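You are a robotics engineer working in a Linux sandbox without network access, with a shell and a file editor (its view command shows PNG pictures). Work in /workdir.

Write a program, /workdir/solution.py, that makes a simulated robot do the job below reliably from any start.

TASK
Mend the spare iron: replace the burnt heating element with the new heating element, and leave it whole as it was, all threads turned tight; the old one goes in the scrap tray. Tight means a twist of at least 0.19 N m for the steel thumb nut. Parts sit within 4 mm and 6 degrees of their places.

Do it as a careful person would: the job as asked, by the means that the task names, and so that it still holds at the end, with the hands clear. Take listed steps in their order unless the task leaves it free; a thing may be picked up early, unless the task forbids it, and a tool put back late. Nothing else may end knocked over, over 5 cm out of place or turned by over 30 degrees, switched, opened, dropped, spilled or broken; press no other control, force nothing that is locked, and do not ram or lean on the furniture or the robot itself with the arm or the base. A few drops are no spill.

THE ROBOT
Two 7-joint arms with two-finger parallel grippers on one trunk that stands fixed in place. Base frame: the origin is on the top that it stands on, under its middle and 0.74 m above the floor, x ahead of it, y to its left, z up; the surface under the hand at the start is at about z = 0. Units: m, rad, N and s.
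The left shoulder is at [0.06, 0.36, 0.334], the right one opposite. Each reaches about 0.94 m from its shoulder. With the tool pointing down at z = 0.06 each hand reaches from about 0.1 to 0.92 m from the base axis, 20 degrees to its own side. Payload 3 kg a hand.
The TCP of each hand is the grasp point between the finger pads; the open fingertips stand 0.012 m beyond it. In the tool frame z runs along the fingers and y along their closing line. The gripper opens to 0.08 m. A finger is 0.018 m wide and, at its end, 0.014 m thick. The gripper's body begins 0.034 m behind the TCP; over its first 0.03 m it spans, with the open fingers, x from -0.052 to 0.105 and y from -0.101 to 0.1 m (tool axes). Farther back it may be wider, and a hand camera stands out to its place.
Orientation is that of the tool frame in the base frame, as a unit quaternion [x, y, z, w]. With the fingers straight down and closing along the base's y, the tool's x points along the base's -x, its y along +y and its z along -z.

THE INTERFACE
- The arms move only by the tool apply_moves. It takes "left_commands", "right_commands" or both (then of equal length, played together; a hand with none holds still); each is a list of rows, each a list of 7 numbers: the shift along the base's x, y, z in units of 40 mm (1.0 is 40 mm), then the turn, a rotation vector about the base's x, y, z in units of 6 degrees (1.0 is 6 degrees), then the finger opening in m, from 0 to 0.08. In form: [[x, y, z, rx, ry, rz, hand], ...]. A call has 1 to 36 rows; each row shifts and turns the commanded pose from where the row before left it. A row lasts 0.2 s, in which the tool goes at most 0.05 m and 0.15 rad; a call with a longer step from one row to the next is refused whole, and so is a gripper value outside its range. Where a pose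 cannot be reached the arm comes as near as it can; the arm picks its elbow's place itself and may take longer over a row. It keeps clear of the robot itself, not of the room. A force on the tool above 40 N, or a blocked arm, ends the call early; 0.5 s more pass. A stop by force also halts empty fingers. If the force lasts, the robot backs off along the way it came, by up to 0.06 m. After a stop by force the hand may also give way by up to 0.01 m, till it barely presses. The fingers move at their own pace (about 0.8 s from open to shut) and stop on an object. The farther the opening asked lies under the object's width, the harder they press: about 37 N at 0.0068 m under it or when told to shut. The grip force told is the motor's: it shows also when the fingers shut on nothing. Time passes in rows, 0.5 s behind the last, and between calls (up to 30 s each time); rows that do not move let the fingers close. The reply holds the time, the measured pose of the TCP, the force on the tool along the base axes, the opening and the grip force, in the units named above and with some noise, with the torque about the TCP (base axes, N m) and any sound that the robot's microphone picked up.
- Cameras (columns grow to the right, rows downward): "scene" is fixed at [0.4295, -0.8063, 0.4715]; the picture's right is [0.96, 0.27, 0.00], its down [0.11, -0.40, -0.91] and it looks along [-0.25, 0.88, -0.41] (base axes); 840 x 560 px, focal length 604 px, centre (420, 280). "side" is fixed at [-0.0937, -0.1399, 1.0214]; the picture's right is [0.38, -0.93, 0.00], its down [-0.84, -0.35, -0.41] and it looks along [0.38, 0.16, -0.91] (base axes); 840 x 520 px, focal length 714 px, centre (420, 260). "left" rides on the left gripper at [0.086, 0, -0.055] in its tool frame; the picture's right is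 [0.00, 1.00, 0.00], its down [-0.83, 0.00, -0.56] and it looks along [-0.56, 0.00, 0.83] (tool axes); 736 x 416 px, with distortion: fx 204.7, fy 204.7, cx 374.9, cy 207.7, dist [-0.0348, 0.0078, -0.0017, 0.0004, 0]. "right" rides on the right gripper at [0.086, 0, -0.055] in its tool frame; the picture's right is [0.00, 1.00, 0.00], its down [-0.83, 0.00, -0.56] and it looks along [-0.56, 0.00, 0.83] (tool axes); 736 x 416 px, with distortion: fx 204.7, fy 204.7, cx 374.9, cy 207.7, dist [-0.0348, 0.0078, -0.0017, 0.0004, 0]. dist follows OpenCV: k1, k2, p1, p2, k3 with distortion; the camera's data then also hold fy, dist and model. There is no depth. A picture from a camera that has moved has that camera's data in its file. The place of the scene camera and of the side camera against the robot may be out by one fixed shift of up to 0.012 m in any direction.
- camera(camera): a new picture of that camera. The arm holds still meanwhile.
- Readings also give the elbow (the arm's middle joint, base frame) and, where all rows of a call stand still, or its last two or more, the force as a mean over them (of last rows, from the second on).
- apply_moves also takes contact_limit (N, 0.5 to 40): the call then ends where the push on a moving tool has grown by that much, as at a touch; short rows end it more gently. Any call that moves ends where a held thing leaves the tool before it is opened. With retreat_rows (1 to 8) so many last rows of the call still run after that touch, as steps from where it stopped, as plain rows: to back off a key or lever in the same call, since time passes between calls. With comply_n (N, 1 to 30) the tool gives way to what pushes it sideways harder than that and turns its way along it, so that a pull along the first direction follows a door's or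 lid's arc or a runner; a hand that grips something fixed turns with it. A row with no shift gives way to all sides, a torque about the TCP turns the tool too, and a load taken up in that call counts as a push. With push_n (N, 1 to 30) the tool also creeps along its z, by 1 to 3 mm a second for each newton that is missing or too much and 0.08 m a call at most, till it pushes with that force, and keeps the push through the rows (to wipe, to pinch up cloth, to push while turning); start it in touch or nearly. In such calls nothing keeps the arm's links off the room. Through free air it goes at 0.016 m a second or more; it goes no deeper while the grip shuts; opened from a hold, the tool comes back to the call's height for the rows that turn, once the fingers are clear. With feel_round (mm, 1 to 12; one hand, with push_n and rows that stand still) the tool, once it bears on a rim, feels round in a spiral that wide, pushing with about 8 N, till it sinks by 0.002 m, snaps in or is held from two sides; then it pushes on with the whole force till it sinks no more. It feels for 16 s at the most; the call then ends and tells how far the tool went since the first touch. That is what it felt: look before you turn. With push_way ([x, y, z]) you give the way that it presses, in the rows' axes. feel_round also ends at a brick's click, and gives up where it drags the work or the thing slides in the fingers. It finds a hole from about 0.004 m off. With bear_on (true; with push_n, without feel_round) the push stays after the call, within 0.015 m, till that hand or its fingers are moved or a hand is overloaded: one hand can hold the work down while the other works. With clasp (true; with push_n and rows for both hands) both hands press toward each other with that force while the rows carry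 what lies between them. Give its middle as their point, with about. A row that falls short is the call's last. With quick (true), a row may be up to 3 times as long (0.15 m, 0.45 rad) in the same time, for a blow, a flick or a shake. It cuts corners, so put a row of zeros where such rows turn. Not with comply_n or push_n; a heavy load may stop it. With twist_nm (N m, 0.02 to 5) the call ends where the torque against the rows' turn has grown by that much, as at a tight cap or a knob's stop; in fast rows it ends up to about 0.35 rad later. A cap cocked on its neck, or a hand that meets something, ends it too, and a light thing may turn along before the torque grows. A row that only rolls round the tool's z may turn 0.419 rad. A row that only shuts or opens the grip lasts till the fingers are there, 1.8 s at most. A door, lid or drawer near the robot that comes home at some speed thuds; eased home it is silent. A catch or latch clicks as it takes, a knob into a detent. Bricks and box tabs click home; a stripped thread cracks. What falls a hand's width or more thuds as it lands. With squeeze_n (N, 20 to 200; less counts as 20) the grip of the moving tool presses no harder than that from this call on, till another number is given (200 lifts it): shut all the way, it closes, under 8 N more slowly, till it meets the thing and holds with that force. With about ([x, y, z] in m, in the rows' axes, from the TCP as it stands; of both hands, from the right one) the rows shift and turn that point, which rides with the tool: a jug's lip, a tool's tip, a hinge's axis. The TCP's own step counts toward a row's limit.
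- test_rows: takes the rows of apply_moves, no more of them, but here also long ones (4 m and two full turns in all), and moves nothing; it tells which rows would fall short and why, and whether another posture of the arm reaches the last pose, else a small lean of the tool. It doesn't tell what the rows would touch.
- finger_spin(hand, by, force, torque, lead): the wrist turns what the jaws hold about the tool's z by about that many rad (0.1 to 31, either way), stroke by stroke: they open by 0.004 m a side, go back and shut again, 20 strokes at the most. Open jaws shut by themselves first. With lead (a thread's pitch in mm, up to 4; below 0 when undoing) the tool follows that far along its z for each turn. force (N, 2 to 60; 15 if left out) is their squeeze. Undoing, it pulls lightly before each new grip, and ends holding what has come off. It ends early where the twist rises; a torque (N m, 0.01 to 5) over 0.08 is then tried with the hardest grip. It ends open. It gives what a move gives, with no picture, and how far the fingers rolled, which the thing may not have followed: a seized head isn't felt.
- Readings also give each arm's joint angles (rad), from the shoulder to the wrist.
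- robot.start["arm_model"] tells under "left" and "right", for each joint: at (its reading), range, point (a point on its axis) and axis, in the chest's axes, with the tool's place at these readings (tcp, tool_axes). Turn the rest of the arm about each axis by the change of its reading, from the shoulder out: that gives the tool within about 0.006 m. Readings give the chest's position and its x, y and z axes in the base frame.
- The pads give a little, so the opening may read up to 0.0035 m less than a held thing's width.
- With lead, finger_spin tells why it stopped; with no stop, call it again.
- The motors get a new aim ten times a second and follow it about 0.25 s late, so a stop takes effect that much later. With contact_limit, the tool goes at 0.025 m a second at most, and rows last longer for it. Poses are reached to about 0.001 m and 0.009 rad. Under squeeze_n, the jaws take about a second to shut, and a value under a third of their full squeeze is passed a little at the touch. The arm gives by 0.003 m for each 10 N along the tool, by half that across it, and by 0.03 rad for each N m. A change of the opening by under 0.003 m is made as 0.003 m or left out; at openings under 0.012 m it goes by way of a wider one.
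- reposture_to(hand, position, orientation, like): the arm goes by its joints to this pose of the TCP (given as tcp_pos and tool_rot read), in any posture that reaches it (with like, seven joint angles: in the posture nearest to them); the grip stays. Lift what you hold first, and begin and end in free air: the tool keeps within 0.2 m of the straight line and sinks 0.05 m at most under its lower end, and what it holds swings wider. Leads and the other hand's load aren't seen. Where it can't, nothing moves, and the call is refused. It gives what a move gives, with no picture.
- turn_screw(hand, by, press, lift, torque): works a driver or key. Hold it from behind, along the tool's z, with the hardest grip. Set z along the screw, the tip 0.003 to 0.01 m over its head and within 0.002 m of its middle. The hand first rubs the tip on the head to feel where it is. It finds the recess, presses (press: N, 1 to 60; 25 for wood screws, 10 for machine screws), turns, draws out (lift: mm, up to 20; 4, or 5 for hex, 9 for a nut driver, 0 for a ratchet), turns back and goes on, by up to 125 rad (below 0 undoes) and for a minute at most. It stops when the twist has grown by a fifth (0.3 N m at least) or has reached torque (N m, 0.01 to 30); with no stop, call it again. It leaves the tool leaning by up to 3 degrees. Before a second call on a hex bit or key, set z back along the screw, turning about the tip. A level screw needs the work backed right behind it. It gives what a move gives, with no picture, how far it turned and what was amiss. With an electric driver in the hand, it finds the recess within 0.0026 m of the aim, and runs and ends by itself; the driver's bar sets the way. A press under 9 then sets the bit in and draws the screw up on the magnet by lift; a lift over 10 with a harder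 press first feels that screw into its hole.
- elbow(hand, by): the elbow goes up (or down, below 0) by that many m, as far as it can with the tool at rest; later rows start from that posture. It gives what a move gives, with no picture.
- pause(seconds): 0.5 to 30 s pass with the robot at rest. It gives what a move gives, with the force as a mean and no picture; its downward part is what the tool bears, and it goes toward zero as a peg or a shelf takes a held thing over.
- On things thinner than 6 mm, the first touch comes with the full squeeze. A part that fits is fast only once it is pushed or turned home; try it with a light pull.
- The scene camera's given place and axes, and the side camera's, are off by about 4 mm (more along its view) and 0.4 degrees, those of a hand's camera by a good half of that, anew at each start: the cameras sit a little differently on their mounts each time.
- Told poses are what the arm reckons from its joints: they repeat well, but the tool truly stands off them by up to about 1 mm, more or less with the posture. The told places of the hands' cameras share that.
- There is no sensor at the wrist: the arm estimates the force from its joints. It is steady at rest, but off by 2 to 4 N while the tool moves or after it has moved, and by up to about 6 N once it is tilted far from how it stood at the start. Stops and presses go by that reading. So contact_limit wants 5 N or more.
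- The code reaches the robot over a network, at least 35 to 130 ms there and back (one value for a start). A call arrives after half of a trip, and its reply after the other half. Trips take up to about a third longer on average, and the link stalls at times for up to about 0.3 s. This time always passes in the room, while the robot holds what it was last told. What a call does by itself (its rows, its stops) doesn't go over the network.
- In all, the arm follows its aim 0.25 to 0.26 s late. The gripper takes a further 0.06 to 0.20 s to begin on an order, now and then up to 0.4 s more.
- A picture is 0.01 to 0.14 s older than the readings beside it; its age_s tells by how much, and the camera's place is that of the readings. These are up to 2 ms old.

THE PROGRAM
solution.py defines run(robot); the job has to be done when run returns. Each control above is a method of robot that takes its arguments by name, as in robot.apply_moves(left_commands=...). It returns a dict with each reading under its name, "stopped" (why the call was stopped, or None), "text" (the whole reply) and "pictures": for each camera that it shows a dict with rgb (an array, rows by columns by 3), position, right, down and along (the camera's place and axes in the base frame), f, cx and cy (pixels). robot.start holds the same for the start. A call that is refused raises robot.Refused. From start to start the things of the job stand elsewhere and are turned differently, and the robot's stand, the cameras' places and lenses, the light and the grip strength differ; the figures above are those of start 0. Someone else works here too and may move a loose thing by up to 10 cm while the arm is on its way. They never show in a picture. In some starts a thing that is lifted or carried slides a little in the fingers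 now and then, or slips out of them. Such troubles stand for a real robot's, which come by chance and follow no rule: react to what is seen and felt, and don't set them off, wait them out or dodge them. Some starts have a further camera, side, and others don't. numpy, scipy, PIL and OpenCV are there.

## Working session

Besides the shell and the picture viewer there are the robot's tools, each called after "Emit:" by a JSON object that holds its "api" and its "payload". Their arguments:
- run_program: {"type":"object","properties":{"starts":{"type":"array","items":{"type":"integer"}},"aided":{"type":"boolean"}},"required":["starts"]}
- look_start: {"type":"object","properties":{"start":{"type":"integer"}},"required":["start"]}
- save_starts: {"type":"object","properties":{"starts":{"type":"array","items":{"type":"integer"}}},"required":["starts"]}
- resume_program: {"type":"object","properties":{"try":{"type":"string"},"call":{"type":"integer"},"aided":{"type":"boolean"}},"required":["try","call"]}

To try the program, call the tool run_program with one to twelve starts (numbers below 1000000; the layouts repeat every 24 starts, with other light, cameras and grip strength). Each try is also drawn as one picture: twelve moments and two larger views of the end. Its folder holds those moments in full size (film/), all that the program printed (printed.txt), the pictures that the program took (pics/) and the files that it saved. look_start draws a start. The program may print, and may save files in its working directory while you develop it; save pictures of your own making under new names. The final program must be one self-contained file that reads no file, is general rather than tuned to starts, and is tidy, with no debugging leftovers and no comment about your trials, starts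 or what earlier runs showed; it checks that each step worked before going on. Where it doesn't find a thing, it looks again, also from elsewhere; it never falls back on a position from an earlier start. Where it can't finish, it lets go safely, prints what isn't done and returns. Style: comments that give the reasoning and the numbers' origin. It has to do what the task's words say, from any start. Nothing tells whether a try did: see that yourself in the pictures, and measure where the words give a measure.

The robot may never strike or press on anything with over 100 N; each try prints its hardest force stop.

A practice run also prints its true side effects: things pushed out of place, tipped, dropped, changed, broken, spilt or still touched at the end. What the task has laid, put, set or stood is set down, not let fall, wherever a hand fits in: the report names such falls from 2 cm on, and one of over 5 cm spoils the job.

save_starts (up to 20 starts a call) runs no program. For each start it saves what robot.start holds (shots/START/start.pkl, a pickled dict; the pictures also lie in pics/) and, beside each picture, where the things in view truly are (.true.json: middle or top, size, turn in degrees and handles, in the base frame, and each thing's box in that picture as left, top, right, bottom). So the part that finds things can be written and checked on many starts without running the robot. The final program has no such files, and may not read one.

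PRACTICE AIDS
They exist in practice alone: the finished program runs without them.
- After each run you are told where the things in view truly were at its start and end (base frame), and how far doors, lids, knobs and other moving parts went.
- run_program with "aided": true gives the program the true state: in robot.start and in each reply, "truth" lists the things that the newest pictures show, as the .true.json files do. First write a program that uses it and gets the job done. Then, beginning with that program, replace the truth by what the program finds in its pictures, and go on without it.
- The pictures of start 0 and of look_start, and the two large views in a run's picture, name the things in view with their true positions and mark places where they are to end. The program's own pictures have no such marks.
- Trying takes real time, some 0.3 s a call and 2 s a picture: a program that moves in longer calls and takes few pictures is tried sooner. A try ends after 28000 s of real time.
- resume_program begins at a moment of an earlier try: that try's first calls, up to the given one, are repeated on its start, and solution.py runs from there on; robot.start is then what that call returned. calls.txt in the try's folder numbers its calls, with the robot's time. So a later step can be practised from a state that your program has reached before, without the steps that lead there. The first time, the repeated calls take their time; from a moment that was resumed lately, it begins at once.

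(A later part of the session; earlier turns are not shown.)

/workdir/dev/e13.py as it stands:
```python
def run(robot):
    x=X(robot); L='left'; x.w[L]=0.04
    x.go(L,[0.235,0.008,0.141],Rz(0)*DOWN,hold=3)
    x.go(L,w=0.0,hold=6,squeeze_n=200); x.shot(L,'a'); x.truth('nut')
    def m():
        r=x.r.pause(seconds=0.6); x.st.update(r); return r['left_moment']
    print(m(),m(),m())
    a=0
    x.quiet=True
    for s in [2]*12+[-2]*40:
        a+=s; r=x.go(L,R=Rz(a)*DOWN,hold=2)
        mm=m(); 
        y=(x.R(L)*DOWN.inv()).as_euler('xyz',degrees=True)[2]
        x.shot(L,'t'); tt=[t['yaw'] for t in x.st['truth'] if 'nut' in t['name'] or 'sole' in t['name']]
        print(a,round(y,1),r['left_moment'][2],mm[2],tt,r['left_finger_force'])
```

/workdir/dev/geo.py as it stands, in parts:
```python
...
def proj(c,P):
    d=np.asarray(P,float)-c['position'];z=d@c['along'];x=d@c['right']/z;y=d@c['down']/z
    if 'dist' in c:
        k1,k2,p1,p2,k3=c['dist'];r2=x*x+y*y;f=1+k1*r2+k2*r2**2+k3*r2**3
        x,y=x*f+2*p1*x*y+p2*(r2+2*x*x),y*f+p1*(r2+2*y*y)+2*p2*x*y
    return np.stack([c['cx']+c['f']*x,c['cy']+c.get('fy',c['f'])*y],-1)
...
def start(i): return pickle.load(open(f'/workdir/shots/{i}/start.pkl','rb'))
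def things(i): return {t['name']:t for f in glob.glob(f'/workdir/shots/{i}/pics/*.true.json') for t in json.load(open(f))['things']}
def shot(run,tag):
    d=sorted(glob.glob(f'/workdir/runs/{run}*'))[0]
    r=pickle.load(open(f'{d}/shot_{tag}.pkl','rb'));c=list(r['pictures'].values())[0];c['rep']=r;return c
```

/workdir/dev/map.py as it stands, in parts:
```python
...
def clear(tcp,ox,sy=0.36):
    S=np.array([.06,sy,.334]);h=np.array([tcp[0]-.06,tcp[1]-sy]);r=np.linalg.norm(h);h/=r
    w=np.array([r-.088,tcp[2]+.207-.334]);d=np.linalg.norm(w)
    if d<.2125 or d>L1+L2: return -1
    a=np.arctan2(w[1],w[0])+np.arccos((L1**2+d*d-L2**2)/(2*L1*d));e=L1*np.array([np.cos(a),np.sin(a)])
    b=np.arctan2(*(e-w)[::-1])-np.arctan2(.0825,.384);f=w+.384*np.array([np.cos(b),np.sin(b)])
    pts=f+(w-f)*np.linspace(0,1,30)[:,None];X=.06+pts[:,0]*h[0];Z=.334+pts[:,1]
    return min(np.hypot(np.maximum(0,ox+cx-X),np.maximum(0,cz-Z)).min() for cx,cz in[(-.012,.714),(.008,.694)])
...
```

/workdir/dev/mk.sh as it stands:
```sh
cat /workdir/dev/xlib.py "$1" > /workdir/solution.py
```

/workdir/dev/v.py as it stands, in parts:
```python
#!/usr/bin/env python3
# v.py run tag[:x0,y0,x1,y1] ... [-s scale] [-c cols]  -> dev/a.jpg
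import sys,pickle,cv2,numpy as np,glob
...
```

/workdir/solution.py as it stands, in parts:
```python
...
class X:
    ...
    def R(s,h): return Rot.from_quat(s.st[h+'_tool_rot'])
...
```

Emit:
{"api": "resume_program", "payload": {"try": "runs/017_start0", "call": 49, "aided": true}}

```text
start 0: the program ran to its end; ended at 380 s after 162 calls; force stops 0; side effects: si sole is still touched; si nut0 is still touched; picture: runs/018_start0/film.png
truly, at the start (base frame, m): heating element middle [0.257, -0.294, 0.019], turned 140.0 degrees; iron cover middle [0.235, -0.047, 0.044], turned -90.0 degrees; iron handle middle [0.235, -0.041, 0.089], turned -90.0 degrees; steel thumb nut middle [0.235, 0.008, 0.134], turned -90.0 degrees; steel thumb nut middle [0.235, -0.09, 0.134], turned -90.0 degrees; scrap top [0.274, 0.247, 0.004], turned -108.0 degrees; spare iron leaflet middle [0.516, -0.062, 0.133], turned -89.0 degrees; spare part board middle [0.291, -0.321, 0.004], turned -92.0 degrees; scrap tray middle [0.274, 0.247, 0.015], turned -108.0 degrees; spare iron sole middle [0.235, -0.05, 0.074], turned -90.0 degrees; repair mat middle [0.235, -0.05, 0.008], turned -90.0 degrees
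truly, at the end (base frame, m): heating element middle [0.257, -0.294, 0.019], turned 140.0 degrees; iron cover middle [0.241, -0.041, 0.043], turned -90.0 degrees; iron handle middle [0.241, -0.035, 0.088], turned -90.0 degrees; steel thumb nut middle [0.227, 0.014, 0.138], turned -60.0 degrees; steel thumb nut middle [0.241, -0.084, 0.133], turned -90.0 degrees; scrap top [0.274, 0.247, 0.004], turned -108.0 degrees; spare iron sole middle [0.241, -0.044, 0.074], turned -90.0 degrees; repair mat middle [0.239, -0.048, 0.007], turned -91.0 degrees; scrap tray middle [0.274, 0.247, 0.015], turned -108.0 degrees; spare iron leaflet middle [0.516, -0.062, 0.133], turned -89.0 degrees; olive t-shirt middle [0.373, -0.546, 0.049], its own corners (two of the hem, then the upper outer ends) [[0.39, -0.625, 0.006], [0.361, -0.53, 0.005], [0.481, -0.617, 0.017], [0.317, -0.61, 0.005]], the middle of its top edge [0.41, -0.463, 0.011], 11% lying open; spare part board middle [0.291, -0.321, 0.004], turned -92.0 degrees; tee tub middle [0.39, -0.545, 0.04], turned -90.0 degrees; pressing cloth middle [0.168, -0.563, 0.023], its own corners [[0.121, -0.641, 0.026], [0.22, -0.636, 0.01], [0.213, -0.489, 0.03], [0.079, -0.504, 0.029]], 31% lying open
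 0.025, 0.017] -89.0 0 [0.126, 0.143] {}
[-0.22, -0.13, -0.06] [-0.27, -0.13, -0.04] [-0.26, -0.12, -0.03]
2 1.9 -0.1 -0.11 [-2.0, -89.0, -89.0] 37.2
4 3.8 -0.12 -0.11 [0.0, -89.0, -89.0] 37.4
6 5.8 -0.04 -0.04 [2.0, -89.0, -89.0] 36.8
8 7.7 -0.04 -0.05 [4.0, -89.0, -89.0] 36.9
10 10.1 -0.03 -0.05 [6.0, -89.0, -89.0] 36.8
12 12.1 -0.07 -0.05 [9.0, -89.0, -89.0] 36.9
14 14.0 -0.08 -0.06 [11.0, -89.0, -89.0] 37.2
16 16.1 -0.04 -0.05 [13.0, -89.0, -89.0] 37.0
18 18.1 -0.07 -0.08 [15.0, -89.0, -89.0] 37.3
20 19.9 -0.07 -0.07 [17.0, -89.0, -89.0] 36.9
22 21.9 -0.06 -0.06 [19.0, -89.0, -89.0] 36.8
24 23.7 -0.12 -0.11 [21.0, -88.0, -89.0] 36.6
22 22.1 -0.13 -0.12 [19.0, -88.0, -89.0] 36.5
20 20.1 -0.1 -0.09 [17.0, -88.0, -88.0] 36.9
18 18.1 -0.08 -0.08 [15.0, -88.0, -88.0] 37.3
16 16.1 -0.07 -0.06 [13.0, -88.0, -88.0] 37.2
14 13.9 -0.02 -0.02 [10.0, -88.0, -89.0] 36.7
12 12.1 -0.02 -0.01 [9.0, -88.0, -89.0] 36.9
10 10.0 -0.06 -0.06 [7.0, -88.0, -89.0] 36.8
8 8.0 -0.07 -0.06 [5.0, -88.0, -89.0] 37.0
6 6.0 -0.08 -0.11 [3.0, -89.0, -89.0] 36.4
4 3.9 -0.11 -0.12 [0.0, -89.0, -89.0] 37.0
2 1.9 -0.06 -0.07 [-1.0, -89.0, -89.0] 36.7
0 -0.2 -0.07 -0.09 [-3.0, -89.0, -89.0] 36.8
-2 -2.1 -0.09 -0.12 [-5.0, -89.0, -89.0] 36.7
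-4 -4.0 -0.07 -0.07 [-8.0, -89.0, -89.0] 37.0
-6 -6.1 -0.12 -0.12 [-10.0, -89.0, -89.0] 36.5
-8 -8.0 -0.07 -0.08 [-12.0, -89.0, -89.0] 37.8
-10 -10.1 -0.05 -0.05 [-13.0, -89.0, -89.0] 37.3
-12 -12.0 0.02 0.02 [-16.0, -89.0, -89.0] 36.7
-14 -14.0 0.02 0.01 [-18.0, -89.0, -89.0] 36.9
-16 -16.0 0.0 0.02 [-20.0, -89.0, -89.0] 37.9
-18 -17.9 0.08 0.08 [-22.0, -89.0, -89.0] 37.1
-20 -19.9 0.13 0.13 [-23.0, -89.0, -89.0] 37.3
-22 -21.8 0.17 0.14 [-25.0, -89.0, -89.0] 36.8
-24 -24.1 0.13 0.1 [-27.0, -89.0, -89.0] 37.0
-26 -26.0 0.05 0.07 [-29.0, -89.0, -89.0] 36.8
-28 -28.0 0.02 0.03 [-32.0, -89.0, -89.0] 37.1
-30 -30.0 0.07 0.06 [-34.0, -89.0, -89.0] 37.0
-32 -31.8 0.04 0.02 [-36.0, -89.0, -89.0] 37.8
-34 -34.2 0.0 -0.01 [-39.0, -89.0, -89.0] 36.5
-36 -35.9 -0.01 -0.02 [-39.0, -89.0, -89.0] 37.0
-38 -37.9 -0.03 -0.04 [-41.0, -89.0, -89.0] 37.1
-40 -39.9 -0.05 -0.05 [-43.0, -89.0, -89.0] 36.9
-42 -41.8 0.01 0.0 [-45.0, -89.0, -89.0] 36.9
-44 -44.0 0.05 0.05 [-47.0, -89.0, -89.0] 37.3
-46 -46.2 0.07 0.09 [-49.0, -89.0, -90.0] 36.9
-48 -47.9 0.06 0.06 [-51.0, -89.0, -90.0] 36.8
-50 -49.9 0.08 0.07 [-54.0, -90.0, -90.0] 36.9
-52 -52.0 0.09 0.08 [-56.0, -90.0, -90.0] 36.6
-54 -53.7 0.13 0.12 [-58.0, -90.0, -90.0] 36.8
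-56 -56.1 0.1 0.06 [-60.0, -90.0, -90.0] 36.9
```

```bash
cd /workdir; tail -22 runs/017_start0/calls.txt; head -12 runs/018_start0/printed.txt | cut -c1-250
```

```text
44 230.6 s camera
45 231.8 s apply_moves
46 233.2 s apply_moves
47 235.8 s apply_moves
48 237.2 s apply_moves
49 237.3 s camera
50 238.6 s apply_moves
51 240.0 s apply_moves
52 242.7 s apply_moves
53 244.1 s apply_moves
54 244.3 s camera
55 245.5 s apply_moves
56 246.9 s apply_moves
57 251.2 s apply_moves
58 252.6 s apply_moves
59 252.7 s camera
60 316.7 s finger_spin
61 316.8 s camera
62 378.1 s finger_spin
63 378.2 s camera
64 410.3 s finger_spin
65 410.4 s camera
go t=238.8 l p=[0.2353, 0.008, 0.1408] e=[-0.3, 0.2, 0.2] F=[0.6, -0.5, 1.1] w=0.0403 g=0.1  sh=(122, 3)  
go t=245.6 l p=[0.2354, 0.0053, 0.1418] e=[-0.5, 0.0, 0.1] F=[-0.1, -6.9, 0.4] w=0.0221 g=37.6  sh=(121, 3)  
   T steel thumb nut [0.228, 0.003, 0.139] [0.026, 0.025, 0.017] -4.0 89 [0.123, 0.155] {}
   T steel thumb nut [0.236, -0.084, 0.134] [0.026, 0.025, 0.017] -89.0 0 [0.126, 0.143] {}
[-0.22, -0.13, -0.06] [-0.27, -0.13, -0.04] [-0.26, -0.12, -0.03]
2 1.9 -0.1 -0.11 [-2.0, -89.0, -89.0] 37.2
4 3.8 -0.12 -0.11 [0.0, -89.0, -89.0] 37.4
6 5.8 -0.04 -0.04 [2.0, -89.0, -89.0] 36.8
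8 7.7 -0.04 -0.05 [4.0, -89.0, -89.0] 36.9
10 10.1 -0.03 -0.05 [6.0, -89.0, -89.0] 36.8
12 12.1 -0.07 -0.05 [9.0, -89.0, -89.0] 36.9
14 14.0 -0.08 -0.06 [11.0, -89.0, -89.0] 37.2
```

```bash
cd /workdir; sed -i 's/\[2\]\*12+\[-2\]\*40/[2]*16+[-2]*44/' dev/e13.py; sh dev/mk.sh dev/e13.py
```

```text
(no output)
```

Emit:
{"api": "resume_program", "payload": {"try": "runs/017_start0", "call": 65, "aided": true}}

```text
start 0: the program ran to its end; ended at 571 s after 186 calls; force stops 0; side effects: si nut0 is still touched; picture: runs/019_start0/film.png
truly, at the start (base frame, m): heating element middle [0.257, -0.294, 0.019], turned 140.0 degrees; iron cover middle [0.235, -0.047, 0.044], turned -90.0 degrees; iron handle middle [0.235, -0.041, 0.089], turned -90.0 degrees; steel thumb nut middle [0.235, 0.008, 0.134], turned -90.0 degrees; steel thumb nut middle [0.235, -0.09, 0.134], turned -90.0 degrees; scrap top [0.274, 0.247, 0.004], turned -108.0 degrees; spare iron leaflet middle [0.516, -0.062, 0.133], turned -89.0 degrees; spare part board middle [0.291, -0.321, 0.004], turned -92.0 degrees; scrap tray middle [0.274, 0.247, 0.015], turned -108.0 degrees; spare iron sole middle [0.235, -0.05, 0.074], turned -90.0 degrees; repair mat middle [0.235, -0.05, 0.008], turned -90.0 degrees
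truly, at the end (base frame, m): heating element middle [0.257, -0.294, 0.019], turned 140.0 degrees; iron cover middle [0.234, -0.046, 0.044], turned -91.0 degrees; iron handle middle [0.234, -0.04, 0.089], turned -91.0 degrees; steel thumb nut middle [0.235, 0.009, 0.134], turned -129.0 degrees; steel thumb nut middle [0.233, -0.089, 0.134], turned -91.0 degrees; scrap top [0.274, 0.247, 0.004], turned -108.0 degrees; spare iron sole middle [0.234, -0.049, 0.074], turned -91.0 degrees; repair mat middle [0.235, -0.05, 0.008], turned -90.0 degrees; scrap tray middle [0.274, 0.247, 0.015], turned -108.0 degrees; spare iron leaflet middle [0.516, -0.062, 0.133], turned -89.0 degrees; olive t-shirt middle [0.373, -0.546, 0.049], its own corners (two of the hem, then the upper outer ends) [[0.39, -0.625, 0.006], [0.361, -0.53, 0.005], [0.481, -0.617, 0.017], [0.317, -0.61, 0.005]], the middle of its top edge [0.41, -0.463, 0.011], 11% lying open; spare part board middle [0.291, -0.321, 0.004], turned -92.0 degrees; tee tub middle [0.39, -0.545, 0.04], turned -90.0 degrees; pressing cloth middle [0.168, -0.563, 0.023], its own corners [[0.121, -0.641, 0.026], [0.22, -0.636, 0.01], [0.213, -0.489, 0.03], [0.079, -0.504, 0.029]], 31% lying open
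37.1
16 15.9 -0.2 -0.17 [-100.0, -90.0, -90.0] 37.0
18 17.9 -0.26 -0.13 [-98.0, -90.0, -90.0] 36.9
20 20.0 -0.19 -0.15 [-96.0, -90.0, -90.0] 36.8
22 22.3 -0.17 -0.15 [-94.0, -89.0, -90.0] 37.1
24 24.1 -0.12 -0.12 [-92.0, -89.0, -90.0] 37.0
26 26.1 -0.1 -0.06 [-90.0, -89.0, -90.0] 37.2
28 28.1 -0.05 -0.04 [-88.0, -89.0, -90.0] 37.4
30 30.3 -0.09 -0.07 [-85.0, -89.0, -90.0] 36.5
32 32.3 -0.17 -0.13 [-83.0, -89.0, -90.0] 36.8
30 30.2 -0.05 -0.07 [-85.0, -89.0, -90.0] 36.9
28 28.4 -0.04 -0.04 [-87.0, -89.0, -90.0] 36.8
26 26.3 -0.05 -0.07 [-89.0, -89.0, -90.0] 37.3
24 24.3 -0.04 -0.09 [-91.0, -89.0, -90.0] 37.2
22 22.4 -0.02 -0.03 [-93.0, -89.0, -90.0] 37.1
20 20.3 -0.06 -0.13 [-93.0, -89.0, -90.0] 36.6
18 18.2 -0.14 -0.18 [-93.0, -89.0, -90.0] 36.7
16 16.3 0.0 -0.11 [-94.0, -89.0, -90.0] 37.0
14 14.4 -0.07 -0.09 [-95.0, -89.0, -90.0] 37.6
12 12.4 -0.03 0.0 [-97.0, -89.0, -90.0] 37.2
10 10.3 0.07 0.05 [-99.0, -90.0, -90.0] 37.0
8 8.3 0.03 0.03 [-101.0, -90.0, -90.0] 37.0
6 6.5 0.08 0.05 [-103.0, -90.0, -90.0] 37.3
4 4.5 0.19 -0.01 [-104.0, -90.0, -90.0] 37.6
2 2.6 0.16 0.13 [-106.0, -90.0, -90.0] 37.2
0 0.5 0.22 0.08 [-108.0, -90.0, -90.0] 36.4
-2 -1.6 0.17 0.06 [-110.0, -90.0, -90.0] 37.2
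-4 -3.4 0.21 0.04 [-111.0, -90.0, -90.0] 37.0
-6 -5.5 0.31 0.11 [-113.0, -90.0, -90.0] 37.7
-8 -7.3 0.16 0.22 [-115.0, -90.0, -90.0] 37.0
-10 -9.5 0.26 0.14 [-116.0, -90.0, -90.0] 36.8
-12 -11.4 0.41 0.19 [-118.0, -90.0, -90.0] 37.1
-14 -13.4 0.39 0.25 [-120.0, -90.0, -90.0] 37.0
-16 -15.3 0.43 0.21 [-121.0, -90.0, -90.0] 37.1
-18 -17.4 0.51 0.27 [-123.0, -90.0, -90.0] 37.3
-20 -19.2 0.49 0.21 [-125.0, -90.0, -90.0] 37.0
-22 -21.1 0.41 0.13 [-125.0, -90.0, -91.0] 36.9
-24 -23.3 0.31 0.26 [-126.0, -90.0, -91.0] 36.9
-26 -25.4 0.36 0.22 [-127.0, -91.0, -91.0] 37.4
-28 -27.4 0.33 0.04 [-127.0, -91.0, -91.0] 37.6
-30 -29.4 0.25 0.13 [-127.0, -91.0, -91.0] 37.2
-32 -31.1 0.28 0.19 [-128.0, -91.0, -91.0] 37.3
-34 -33.4 0.35 0.18 [-128.0, -91.0, -91.0] 36.7
-36 -35.2 0.27 0.18 [-128.0, -91.0, -91.0] 37.1
-38 -37.4 0.22 0.23 [-128.0, -91.0, -91.0] 36.8
-40 -39.6 0.25 0.14 [-129.0, -91.0, -91.0] 37.2
-42 -41.4 0.12 0.05 [-129.0, -91.0, -91.0] 37.1
-44 -43.5 0.19 0.17 [-129.0, -91.0, -91.0] 36.4
-46 -45.7 0.17 0.12 [-129.0, -91.0, -91.0] 36.9
-48 -47.8 0.13 -0.03 [-129.0, -91.0, -91.0] 36.8
-50 -49.9 -0.01 -0.04 [-129.0, -91.0, -91.0] 37.0
-52 -51.7 0.01 -0.06 [-129.0, -91.0, -91.0] 37.1
-54 -53.7 -0.13 -0.07 [-129.0, -91.0, -91.0] 37.2
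-56 -55.5 0.08 0.05 [-129.0, -91.0, -91.0] 37.3
```

```bash
cd /workdir; head -16 runs/019_start0/printed.txt | cut -c1-250; grep -n -i "crack\|heard" runs/019_start0/printed.txt
```

```text
go t=415.1 l p=[0.2353, 0.0081, 0.1409] e=[-0.2, -0.1, 0.2] F=[-0.4, 0.5, -0.2] w=0.0411 g=0.1  sh=(124, 3)  
go t=417.3 l p=[0.2353, 0.0081, 0.1408] e=[-0.2, -0.1, 0.2] F=[-0.5, 0.5, -0.1] w=0.0248 g=37.2  sh=(124, 3)  
   T steel thumb nut [0.235, 0.008, 0.134] [0.026, 0.025, 0.017] -116.0 0 [0.126, 0.143] {}
   T steel thumb nut [0.235, -0.09, 0.134] [0.026, 0.025, 0.017] -90.0 0 [0.126, 0.143] {}
[-0.28, -0.2, -0.09] [-0.28, -0.2, -0.11] [-0.26, -0.23, -0.11]
2 1.8 -0.28 -0.25 [-114.0, -90.0, -90.0] 37.0
4 3.8 -0.23 -0.15 [-112.0, -90.0, -90.0] 37.1
6 5.8 -0.22 -0.14 [-110.0, -90.0, -90.0] 37.3
8 8.1 -0.26 -0.11 [-108.0, -90.0, -90.0] 36.4
10 10.0 -0.12 -0.12 [-106.0, -90.0, -90.0] 36.7
12 11.9 -0.16 -0.14 [-104.0, -90.0, -90.0] 37.0
14 13.8 -0.18 -0.12 [-102.0, -90.0, -90.0] 37.1
16 15.9 -0.2 -0.17 [-100.0, -90.0, -90.0] 37.0
18 17.9 -0.26 -0.13 [-98.0, -90.0, -90.0] 36.9
20 20.0 -0.19 -0.15 [-96.0, -90.0, -90.0] 36.8
22 22.3 -0.17 -0.15 [-94.0, -89.0, -90.0] 37.1
```

```bash
cd /workdir
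python3 - <<'E'
import cv2,numpy as np
ims=[]
for i in range(0,24,2):
    for h in('left','right'):
        im=cv2.imread(f'shots/{i}/pics/000_{h}.png');im=cv2.resize(im,None,fx=.62,fy=.62,interpolation=cv2.INTER_AREA);cv2.putText(im,f'{i}{h[0]}',(3,14),0,.5,(0,255,255));ims.append(im)
cv2.imwrite('dev/a.jpg',np.vstack([np.hstack(ims[r:r+4]) for r in range(0,24,4)]),[1,90])
import sys;sys.path.insert(0,'dev')
from geo import *
for i in range(24):
    s=start(i);t=things(i);m=np.array(t['repair mat']['centre'][:2]) if 'repair mat' in t else np.array(t['iron cover']['centre'][:2])-[0,.003]
    print(i,np.round(s['left_tcp_pos'],2),np.round(s['right_tcp_pos'],2),list(s['pictures']),{k:(np.round(np.array(v['centre'][:2])-m,3).tolist(),v['size'],v['yaw']) for k,v in t.items() if 'tub' in k}, [k for k in t if not any(w in k for w in('iron','tub','nut','scrap','mat','element','board'))])
E
```

```text
0 [0.4  0.1  0.37] [ 0.42 -0.25  0.39] ['scene', 'right', 'left', 'side'] {} []
1 [0.41 0.05 0.34] [ 0.41 -0.38  0.31] ['scene', 'right', 'left', 'side'] {'tee tub': ([0.155, -0.495], [0.2, 0.29, 0.08], -90.0)} ['olive t-shirt', 'pressing cloth']
2 [0.47 0.14 0.4 ] [ 0.48 -0.24  0.35] ['scene', 'right', 'left', 'side'] {'tee tub': ([0.155, -0.495], [0.2, 0.29, 0.08], -90.0)} ['olive t-shirt']
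3 [0.41 0.07 0.36] [ 0.43 -0.36  0.38] ['scene', 'right', 'left', 'side'] {'tee tub': ([0.155, -0.495], [0.2, 0.29, 0.08], -90.0)} ['olive t-shirt']
4 [0.46 0.15 0.32] [ 0.4  -0.27  0.39] ['scene', 'right', 'left', 'side'] {} ['olive t-shirt']
5 [0.53 0.12 0.31] [ 0.57 -0.35  0.36] ['scene', 'right', 'left', 'side'] {'tee tub': ([0.155, -0.495], [0.2, 0.29, 0.08], -90.0)} ['olive t-shirt']
6 [0.58 0.22 0.33] [ 0.43 -0.22  0.36] ['scene', 'right', 'left', 'side'] {} ['olive t-shirt']
7 [ 0.41 -0.01  0.38] [ 0.33 -0.43  0.32] ['scene', 'right', 'left', 'side'] {'tee tub': ([0.155, -0.495], [0.2, 0.29, 0.08], -90.0)} ['olive t-shirt', 'pressing cloth', 'cloth dish']
8 [ 0.41 -0.    0.3 ] [ 0.44 -0.46  0.39] ['scene', 'right', 'left', 'side'] {'tee tub': ([0.155, -0.495], [0.2, 0.29, 0.08], -90.0)} ['olive t-shirt']
9 [0.41 0.04 0.38] [ 0.46 -0.32  0.31] ['scene', 'right', 'left', 'side'] {'tee tub': ([0.155, -0.495], [0.2, 0.29, 0.08], -90.0)} ['olive t-shirt']
10 [0.41 0.03 0.33] [ 0.44 -0.35  0.39] ['scene', 'right', 'left', 'side'] {'tee tub': ([0.155, -0.495], [0.2, 0.29, 0.08], -90.0)} ['olive t-shirt']
11 [0.41 0.02 0.38] [ 0.49 -0.43  0.33] ['scene', 'right', 'left', 'side'] {'tee tub': ([0.155, -0.495], [0.2, 0.29, 0.08], -90.0)} ['olive t-shirt']
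12 [0.4 0.1 0.4] [ 0.41 -0.26  0.39] ['scene', 'right', 'left', 'side'] {} ['olive t-shirt']
13 [0.4  0.08 0.37] [ 0.43 -0.22  0.32] ['scene', 'right', 'left', 'side'] {'tee tub': ([0.155, -0.495], [0.2, 0.29, 0.08], -90.0)} ['olive t-shirt']
14 [0.47 0.1  0.33] [ 0.4  -0.28  0.38] ['scene', 'right', 'left', 'side'] {} []
15 [0.45 0.19 0.35] [ 0.42 -0.25  0.38] ['scene', 'right', 'left', 'side'] {} ['olive t-shirt']
16 [0.53 0.14 0.33] [ 0.58 -0.35  0.31] ['scene', 'right', 'left', 'side'] {'tee tub': ([0.155, -0.495], [0.2, 0.29, 0.08], -90.0)} ['olive t-shirt']
17 [0.46 0.17 0.35] [ 0.47 -0.28  0.31] ['scene', 'right', 'left', 'side'] {'tee tub': ([0.155, -0.495], [0.2, 0.29, 0.08], -90.0)} ['olive t-shirt']
18 [0.51 0.23 0.31] [ 0.45 -0.17  0.36] ['scene', 'right', 'left', 'side'] {} ['olive t-shirt']
19 [0.46 0.14 0.37] [ 0.42 -0.24  0.38] ['scene', 'right', 'left', 'side'] {} ['olive t-shirt']
20 [0.48 0.08 0.33] [ 0.44 -0.35  0.34] ['scene', 'right', 'left', 'side'] {'tee tub': ([0.155, -0.495], [0.2, 0.29, 0.08], -90.0)} ['olive t-shirt']
21 [0.46 0.16 0.31] [ 0.44 -0.21  0.35] ['scene', 'right', 'left', 'side'] {} ['olive t-shirt']
22 [0.48 0.08 0.38] [ 0.39 -0.28  0.4 ] ['scene', 'right', 'left', 'side'] {} []
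23 [0.47 0.12 0.3 ] [ 0.51 -0.36  0.36] ['scene', 'right', 'left', 'side'] {'tee tub': ([0.155, -0.495], [0.2, 0.29, 0.08], -90.0)} ['olive t-shirt']
```

View /workdir/dev/a.jpg

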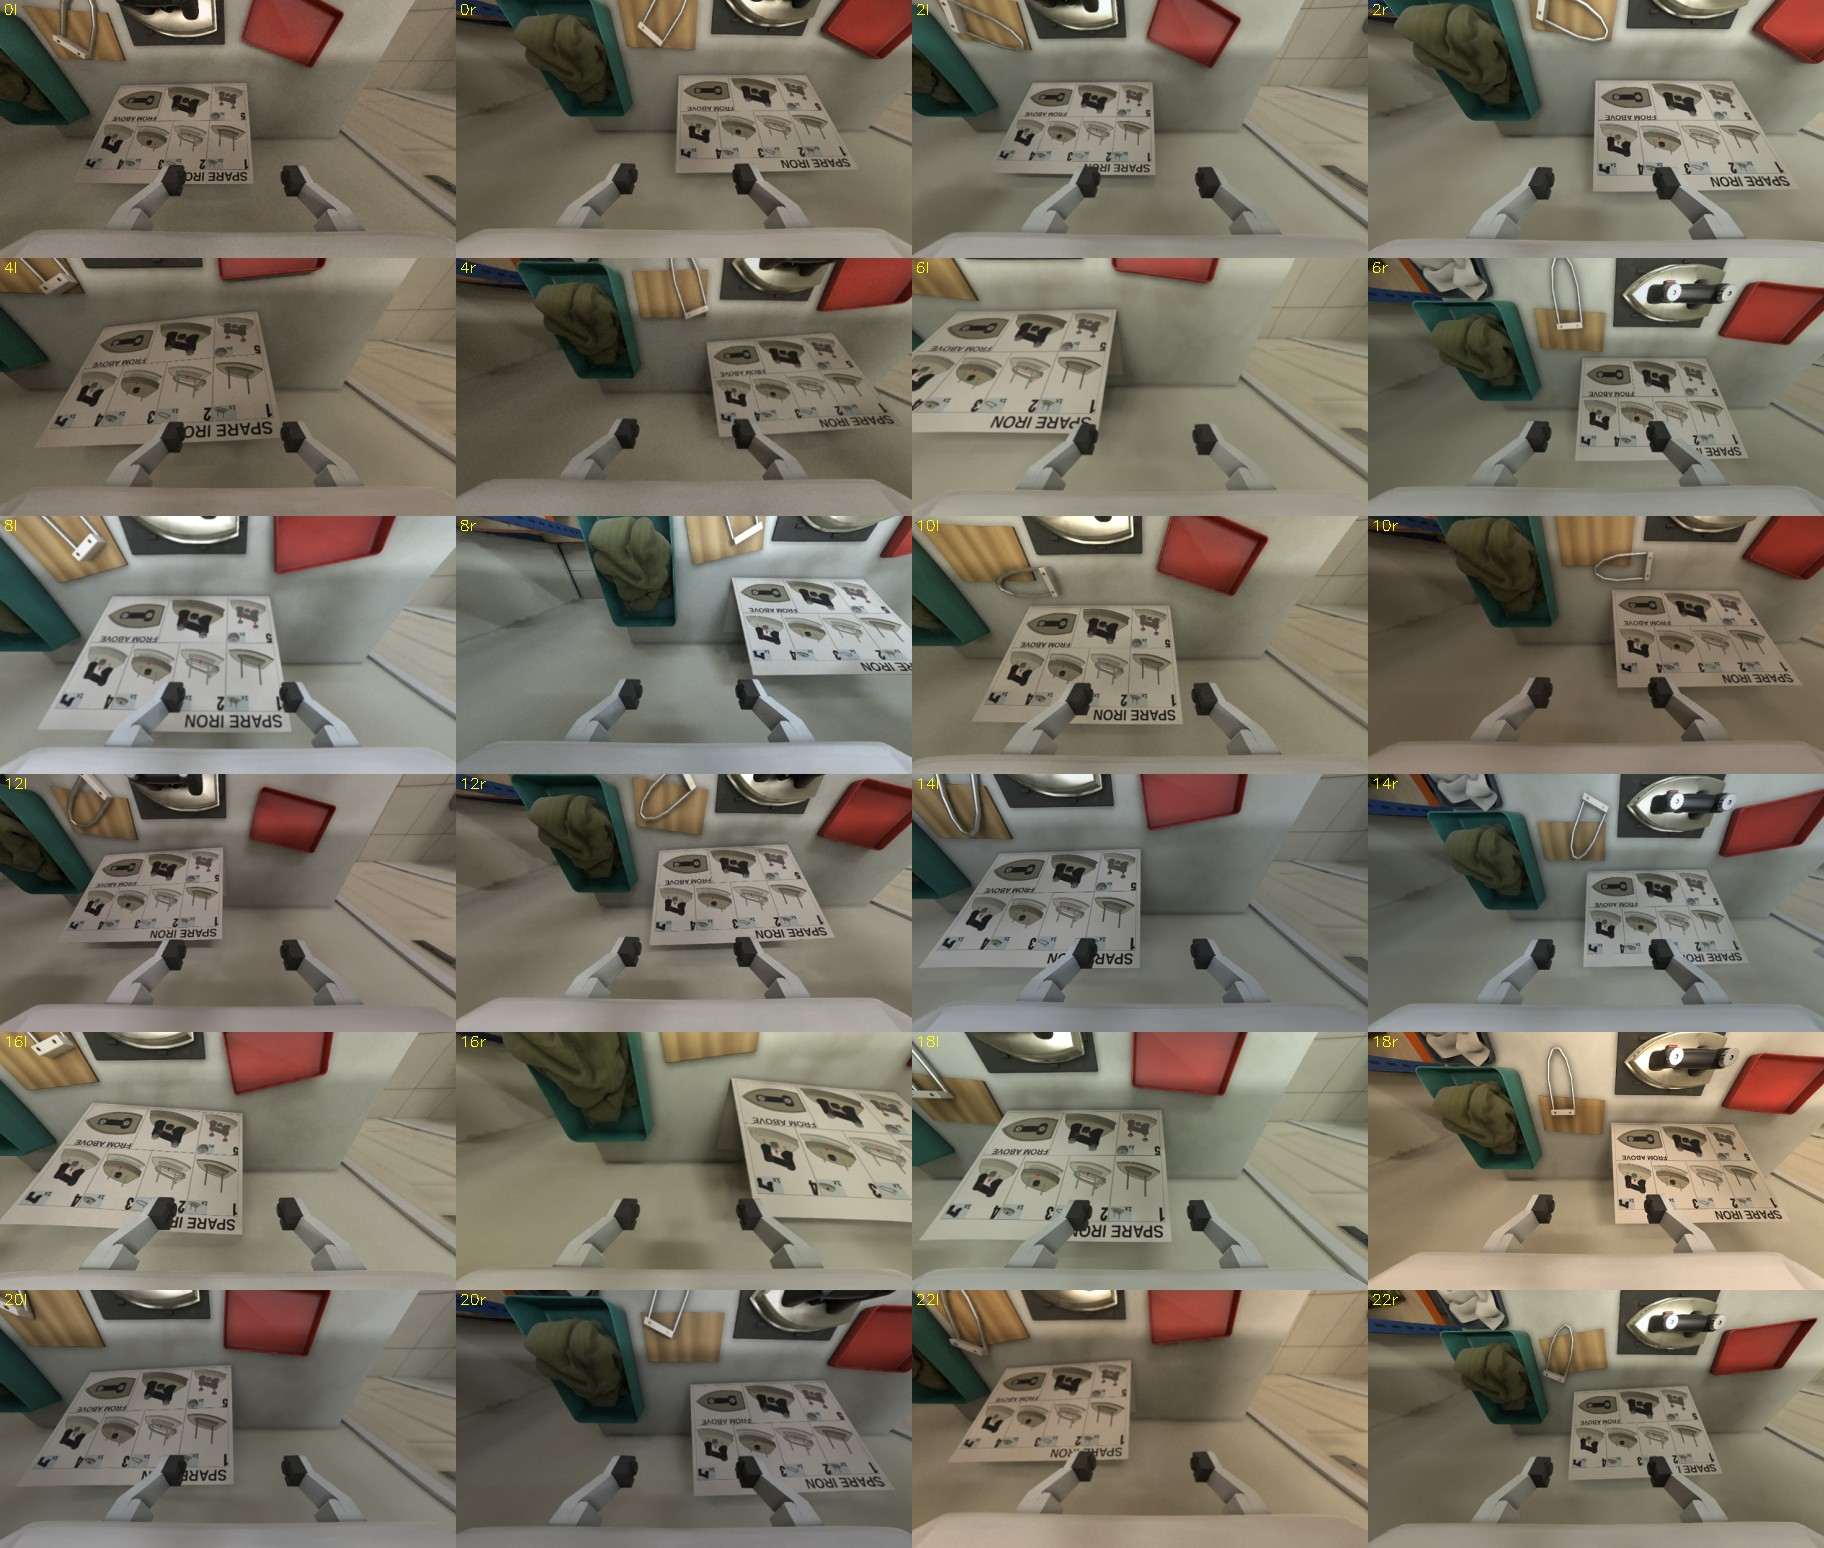

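```bash
cd /workdir; mkdir -p src
cat > src/a_base.py <<'E'
import cv2
import numpy as np
from scipy.spatial import ConvexHull
from scipy.spatial.transform import Rotation

UP = np.array([0.0, 0.0, 1.0])


class Trouble(Exception):
    """A step did not work; the text says what was seen or felt."""


# ---------------------------------------------------------------------------
# Poses are 4 x 4 matrices. Lengths are in metres; angles that are written
# out are in degrees.
# ---------------------------------------------------------------------------

def pose_of(place=(0, 0, 0), rotvec=(0, 0, 0)):
    pose = np.eye(4)
    pose[:3, :3] = cv2.Rodrigues(np.asarray(rotvec, float))[0]
    pose[:3, 3] = place
    return pose


def shift(x=0.0, y=0.0, z=0.0):
    return pose_of((x, y, z))


def turn(x=0.0, y=0.0, z=0.0):
    return pose_of(rotvec=np.radians([x, y, z]))


def inverse(pose):
    return np.linalg.inv(pose)


def carry(pose, points):
    return np.asarray(points, float) @ pose[:3, :3].T + pose[:3, 3]


def rotvec_of(matrix):
    return Rotation.from_matrix(matrix[:3, :3]).as_rotvec()


def yaw_of(pose):
    return np.degrees(np.arctan2(pose[1, 0], pose[0, 0]))


def tilt_of(pose):
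    return np.degrees(np.arccos(np.clip(pose[2, 2], -1, 1)))


def nudged(pose, step, about):
    """The pose shifted by step[:3] and turned by step[3:] about a point."""
    return pose_of(about + step[:3], step[3:]) @ pose_of(-about) @ pose


def unit(vectors):
    return vectors / np.maximum(np.linalg.norm(vectors, axis=-1, keepdims=True), 1e-12)


def dot(a, b):
    return np.sum(a * b, axis=-1)


E
cat > src/b_shape.py <<'E'
# ---------------------------------------------------------------------------
# Shapes. A thing is a few convex lumps and flat marks. The same lumps give
# the edges to look for, tell what hides what, and keep the hand clear.
# ---------------------------------------------------------------------------

# What an edge looks like when it is crossed from the inside out.
ANY, DARK, BRIGHT, RED, BRASS, UNSEEN = range(6)


def box(xs, ys, zs):
    return np.array([(x, y, z) for x in xs for y in ys for z in zs], float)


def ring(x, y, z, rx, ry=None, power=2.0, count=24):
    """A level circle or ellipse; a power over 2 makes it squarer."""
    angle = np.arange(count) * 2 * np.pi / count
    c, s = (np.sign(v) * np.abs(v) ** (2 / power) for v in (np.cos(angle), np.sin(angle)))
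    return np.column_stack([x + rx * c, y + (ry or rx) * s, np.full(count, z)])


def drum(x, y, zs, radius):
    return np.vstack([ring(x, y, z, radius) for z in zs])


def rod(start, end, radius):
    """A round bar between two points of the same height."""
    side = np.cross(UP, unit(np.subtract(end, start)))
    angle = np.arange(12)[:, None] * np.pi / 6
    section = radius * (np.cos(angle) * side + np.sin(angle) * UP)
    return np.vstack([section + start, section + end])


class Shape:
    """lumps: (points, look of the outline, look of the sharp edges).
    marks: (closed curve, the way its face points, look)."""

    def __init__(self, lumps, marks=(), spacing=0.003):
        self.planes, self.corners, edges = [], [], []
        for points, outline, crease in lumps:
            hull = ConvexHull(points)
            self.planes.append(np.unique(hull.equations.round(7), axis=0))
            self.corners.append(points[hull.vertices])
            for face, others in enumerate(hull.neighbors):
                for k, other in enumerate(others):
                    n1, n2 = hull.equations[[face, other], :3]
                    if face < other and n1 @ n2 < 0.99999:
                        a, b = points[np.delete(hull.simplices[face], k)]
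                        edges.append((a, b, n1, n2, n1 + n2, outline,
                                      crease if n1 @ n2 < 0.6 else UNSEEN))
        for curve, face, look in marks:
            for a, b in zip(curve, np.roll(curve, -1, axis=0)):
                edges.append((a, b, face, face, (a + b) / 2 - curve.mean(axis=0), look, look))
        a, b, n1, n2, out, outline, crease = map(np.array, zip(*edges))
        length = np.linalg.norm(b - a, axis=1)
        count = np.ceil(length / spacing).astype(int)
        edge = np.repeat(np.arange(len(a)), count)
        share = np.concatenate([(np.arange(n) + 0.5) / n for n in count])
        self.points = a[edge] + share[:, None] * (b - a)[edge]
        self.along, self.length = unit(b - a)[edge], (length / count)[edge]
        self.n1, self.n2, self.out = n1[edge], n2[edge], out[edge]
        self.outline, self.crease = outline[edge], crease[edge]
        self.vertices = np.vstack(self.corners)
        self.middle = (self.vertices.min(axis=0) + self.vertices.max(axis=0)) / 2

    def distance(self, points):
        """A lower bound of each point's distance from the shape."""
        return np.min([(points @ p[:, :3].T + p[:, 3]).max(axis=-1) for p in self.planes], axis=0)

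    def hides(self, eye, points):
        """Whether the line of sight to each point runs through a lump."""
        hidden = np.zeros(len(points), bool)
        for p in self.planes:
            # Lumps are shrunk by 0.3 mm, so that none hides its own edges.
            gap = p[:, :3] @ eye + p[:, 3] + 0.0003
            rate = (points - eye) @ p[:, :3].T + 1e-12
            cross = -gap / rate
            enter = np.where(rate < 0, cross, 0).max(axis=1).clip(0)
            leave = np.where(rate > 0, cross, 1).min(axis=1).clip(None, 1)
            hidden |= enter < leave
        return hidden


class Thing:
    """A shape at a pose. slack: how far the pose may be off along and about
    the base's x, y and z; match: the share of its edges that were seen."""

    def __init__(self, shape, pose, slack=None):
        self.shape, self.pose, self.slack, self.match = shape, pose, slack, 0.0

    @property
    def middle(self):
        return carry(self.pose, self.shape.middle)

    def distance(self, points):
        return self.shape.distance(carry(inverse(self.pose), points))

    def hides(self, eye, points):
        back = inverse(self.pose)
        return self.shape.hides(carry(back, eye), carry(back, points))


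E
cat > src/d_see.py <<'E'
# ---------------------------------------------------------------------------
# Seeing. A thing is found by laying its edges over the pictures: a coarse
# search over place and yaw, then a least-squares fit to the nearest edges.
# ---------------------------------------------------------------------------

# Slack of a thing that lies flat on something of known height.
FLAT = np.r_[0.05, 0.05, 0.0005, np.radians([0.2, 0.2, 20])]
# The stated error of a hand camera on its mount, with some room to spare.
MOUNT = np.r_[0.003, 0.003, 0.003, np.radians([0.4, 0.4, 0.4])]
# The colour whose fall marks each look, as weights of log red, green, blue.
HUES = np.array([[0, 0, 0], [-1, -1, -1], [1, 1, 1], [3, -3, 0], [1.5, 1.5, -3]]) / 3
# A step in log colour per pixel that stands clear of the cameras' grain.
FAINT = 0.02


class View:
    """A hand camera's picture. mount is that camera's error on its mount,
    shared by all its views; hand is the gripper, which hides part of it."""

    def __init__(self, picture, mount, hand):
        self.told = np.eye(4)
        self.told[:3] = np.column_stack([picture[k] for k in ("right", "down", "along", "position")])
        self.mount, self.hand = mount, hand
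        self.focal = np.array([picture["f"], picture.get("fy", picture["f"])])
        self.centre = np.array([picture["cx"], picture["cy"]])
        self.lens = picture.get("dist", np.zeros(5))
        # In log colour an edge is as strong in shade as in the light; the
        # offset keeps the grain of black things down.
        smooth = cv2.GaussianBlur(picture["rgb"].astype(np.float32), (0, 0), 0.6)
        self.colour = np.log(smooth + 25)
        self.size = np.array(smooth.shape[1::-1])
        self.fields = {}

    @property
    def pose(self):
        return self.told @ pose_of(self.mount[:3], self.mount[3:])

    def project(self, points):
        """Pixels of points; what is out of view comes out negative."""
        x, y, z = np.moveaxis(carry(inverse(self.pose), points), -1, 0)
        x, y = x / np.maximum(z, 0.005), y / np.maximum(z, 0.005)
        k1, k2, p1, p2, k3 = self.lens
        r2 = x * x + y * y
        grow = 1 + r2 * (k1 + r2 * (k2 + r2 * k3))
        bent = np.stack([x * grow + 2 * p1 * x * y + p2 * (r2 + 2 * x * x),
                         y * grow + 2 * p2 * x * y + p1 * (r2 + 2 * y * y)], axis=-1)
        pixels = bent * self.focal + self.centre
        inside = (z > 0.005) & (r2 < 6) & np.all((pixels > 3) & (pixels < self.size - 4), axis=-1)
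        return np.where(inside[..., None], pixels, -1e3)

    def edges(self, thing, others=()):
        """The points of a thing's edges that can be seen: place, pixel,
        outward way in the picture, look, and length in pixels."""
        shape, eye = thing.shape, self.pose[:3, 3]
        sight = carry(inverse(thing.pose), eye) - shape.points
        front1, front2 = dot(sight, shape.n1) > 0, dot(sight, shape.n2) > 0
        look = np.where(front1 != front2, shape.outline, np.where(front1, shape.crease, UNSEEN))
        pick = np.flatnonzero(look != UNSEEN)
        pick = pick[self.project(carry(thing.pose, shape.points[pick]))[:, 0] > 0]
        for cover in (self.hand, thing, *others):
            pick = pick[~cover.hides(eye, carry(thing.pose, shape.points[pick]))]
        points = carry(thing.pose, shape.points[pick])
        pixels = self.project(points)
        along, out = (self.project(points + 1e-5 * way[pick] @ thing.pose[:3, :3].T) - pixels
                      for way in (shape.along, unit(shape.out)))
        normal = unit(along[:, ::-1] * [1, -1])
        normal *= np.where(dot(normal, out) < 0, -1, 1)[:, None]
        length = np.linalg.norm(along, axis=1) * 1e5 * shape.length[pick]
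        return points, pixels, normal, look[pick], np.minimum(length, 4)

    def nearest_edges(self, pixels, normal, look, reach):
        """How far out the best edge within reach lies, and its strength."""
        steps = np.arange(-2 * reach - 2, 2 * reach + 3) / 2
        profile = 0
        for aside in (-1, 0, 1):
            grid = (pixels + aside * normal[:, ::-1] * [1, -1])[:, None] + steps[:, None] * normal[:, None]
            profile += cv2.remap(self.colour, grid.astype(np.float32), None, cv2.INTER_CUBIC,
                                 borderMode=cv2.BORDER_REPLICATE) / 3
        fall = profile[:, :-2] - profile[:, 2:]
        strength = np.where((look == ANY)[:, None], np.sqrt(np.mean(fall ** 2, axis=2)),
                            dot(fall, HUES[look][:, None]))
        before, here, after = strength[:, :-2], strength[:, 1:-1], strength[:, 2:]
        peak = np.where((here >= before) & (here > after), here, 0).clip(0)
        # Of two edges, the nearer wins unless it is much the weaker.
        best = np.argmax(np.sqrt(peak) * np.exp(-0.7 * (steps[2:-2] / reach) ** 2), axis=1)
        a, b, c, peak = (v[np.arange(len(best)), best] for v in (before, here, after, peak))
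        between = np.clip(0.5 * (a - c) / np.minimum(a - 2 * b + c, -1e-9), -0.5, 0.5)
        return steps[2:-2][best] + between / 2, peak

    def field(self, blur):
        """Edge directions at twice their angle, so that light-to-dark and
        dark-to-light agree and clutter cancels; blurred for a coarse search."""
        if blur not in self.fields:
            gx, gy = (cv2.Sobel(self.colour, cv2.CV_32F, *d, scale=1 / 8) for d in ((1, 0), (0, 1)))
            field = np.dstack([np.mean(gx * gx - gy * gy, axis=2), np.mean(2 * gx * gy, axis=2)])
            field /= np.mean(gx * gx + gy * gy, axis=2, keepdims=True) + FAINT ** 2
            self.fields[blur] = cv2.GaussianBlur(field, (0, 0), blur)
        return self.fields[blur]


def fit(views, things, others=(), reaches=(6, 4, 3, 2, 2), mount=False):
    """Moves things, within their slack, onto the edges in the views, and
    sets their match. With mount, the camera's error is found as well."""
    slack = np.concatenate([t.slack for t in things] + [MOUNT])
    moved = np.concatenate([np.zeros(6 * len(things)), views[0].mount])
    free = slice(None) if mount else slice(-6)
    for reach in reaches:
        rows, offsets, weights, owners, lengths = [], [], [], [], []
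        for view in views:
            camera = view.pose
            for k, thing in enumerate(things):
                rest = [t for t in (*things, *others) if t is not thing]
                points, pixels, normal, look, length = view.edges(thing, rest)
                if not len(points):
                    continue
                offset, strength = view.nearest_edges(pixels, normal, look, reach)
                # Pixels outward for each metre that a point moves.
                pull = np.column_stack([dot(view.project(points + 1e-5 * way) - pixels, normal)
                                        for way in np.eye(3)]) * 1e5
                pull[np.abs(pull).max(axis=1) > 1e5] = 0
                row = np.zeros((len(points), len(slack)))
                row[:, 6 * k:6 * k + 6] = np.hstack([pull, np.cross(points - thing.middle, pull)])
                row[:, -6:-3] = -pull @ camera[:3, :3]
                row[:, -3:] = -np.cross(points - camera[:3, 3], pull) @ camera[:3, :3]
                rows.append(row[:, free])
                offsets.append(offset)
                weights.append(strength ** 4 / (strength ** 4 + FAINT ** 4))
                lengths.append(length)
                owners.append(np.full(len(points), k))
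        if not rows:
            for thing in things:
                thing.match = 0.0
            return
        rows, offsets, weights, owners, lengths = map(
            np.concatenate, (rows, offsets, weights, owners, lengths))
        miss = offsets
        for scale in (1.0, 0.5, 0.3, 0.25):
            # Edges that disagree with the rest lose their say. Eight pixels
            # of edge count as one measure that is good to a pixel.
            say = weights * lengths / 8 / (1 + (miss / (scale * reach)) ** 2) ** 2
            step = np.linalg.solve((rows.T * say) @ rows + np.diag(slack[free] ** -2.0),
                                   rows.T @ (say * offsets) - (moved / slack ** 2)[free])
            miss = offsets - rows @ step
        moved[free] += step
        if mount:
            views[0].mount[:] = moved[-6:]
        for k, thing in enumerate(things):
            thing.pose = nudged(thing.pose, step[6 * k:6 * k + 6], thing.middle)
            own = lengths * (owners == k)
            thing.seen = own.sum()
            thing.match = np.sum(own * weights * np.exp(-(miss / 1.2) ** 2)) / (own.sum() + 10)


E
python3 - <<'E'
import sys;sys.path.insert(0,'dev')
from geo import *
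c=shot('012','e0');print({k:v for k,v in c.items() if k not in('rgb','rep')}, c['rep']['left_tcp_pos'],c['rep']['left_tool_rot'])
for i in range(6):
  for h in ('left','right'):
    s=start(i);c=s['pictures'][h]
    from scipy.spatial.transform import Rotation as R
    Rm=R.from_quat(s[h+'_tool_rot']).as_matrix()
    print(i,h,np.round(Rm.T@(np.array(c['position'])-s[h+'_tcp_pos']),4),np.round(Rm.T@c['along'],3),c['f'],c['fy'],c['cx'],c['cy'],c['dist'],c['rgb'].shape)
E
```

```text
{'position': array([ 0.1504, -0.0395,  0.2207]), 'right': array([-8.e-04,  1.e+00, -7.e-04]), 'down': array([0.8254, 0.0011, 0.5646]), 'along': array([ 5.646e-01, -2.000e-04, -8.254e-01]), 'f': 204.7, 'cx': 374.9, 'cy': 207.7, 'fy': 204.7, 'dist': array([-0.0348,  0.0078, -0.0017,  0.0004,  0.    ]), 'model': 'radial', 'age_s': 0.037} [0.2358, -0.0397, 0.1648] [0.0, 1.0, 0.001, 0.002]
0 left [ 0.0851  0.0004 -0.0559] [-0.562  0.     0.827] 204.7 204.7 374.9 207.7 [-0.0348  0.0078 -0.0017  0.0004  0.    ] (416, 736, 3)
0 right [ 0.086   0.0007 -0.0547] [-0.562  0.     0.827] 204.7 204.7 374.9 207.7 [-0.0348  0.0078 -0.0017  0.0004  0.    ] (416, 736, 3)
1 left [ 0.0849  0.0003 -0.0557] [-0.563 -0.001  0.826] 204.7 204.7 374.9 207.7 [-0.0348  0.0078 -0.0017  0.0004  0.    ] (416, 736, 3)
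1 right [ 0.0861  0.0007 -0.0545] [-0.564  0.     0.826] 204.7 204.7 374.9 207.7 [-0.0348  0.0078 -0.0017  0.0004  0.    ] (416, 736, 3)
2 left [ 0.085   0.0001 -0.056 ] [-0.562  0.     0.827] 204.7 204.7 374.9 207.7 [-0.0348  0.0078 -0.0017  0.0004  0.    ] (416, 736, 3)
2 right [ 0.0859  0.0006 -0.0544] [-0.563  0.     0.827] 204.7 204.7 374.9 207.7 [-0.0348  0.0078 -0.0017  0.0004  0.    ] (416, 736, 3)
3 left [ 0.0851  0.0001 -0.0559] [-0.562 -0.001  0.827] 204.7 204.7 374.9 207.7 [-0.0348  0.0078 -0.0017  0.0004  0.    ] (416, 736, 3)
3 right [ 0.0859  0.001  -0.0549] [-0.564 -0.001  0.826] 204.7 204.7 374.9 207.7 [-0.0348  0.0078 -0.0017  0.0004  0.    ] (416, 736, 3)
4 left [ 0.0849  0.0005 -0.0558] [-0.563 -0.     0.826] 204.7 204.7 374.9 207.7 [-0.0348  0.0078 -0.0017  0.0004  0.    ] (416, 736, 3)
4 right [ 0.086   0.0009 -0.0546] [-0.562  0.001  0.827] 204.7 204.7 374.9 207.7 [-0.0348  0.0078 -0.0017  0.0004  0.    ] (416, 736, 3)
5 left [ 0.085   0.0004 -0.0557] [-0.564 -0.001  0.826] 204.7 204.7 374.9 207.7 [-0.0348  0.0078 -0.0017  0.0004  0.    ] (416, 736, 3)
5 right [ 0.0859  0.0008 -0.0544] [-0.563 -0.002  0.827] 204.7 204.7 374.9 207.7 [-0.0348  0.0078 -0.0017  0.0004  0.    ] (416, 736, 3)
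```

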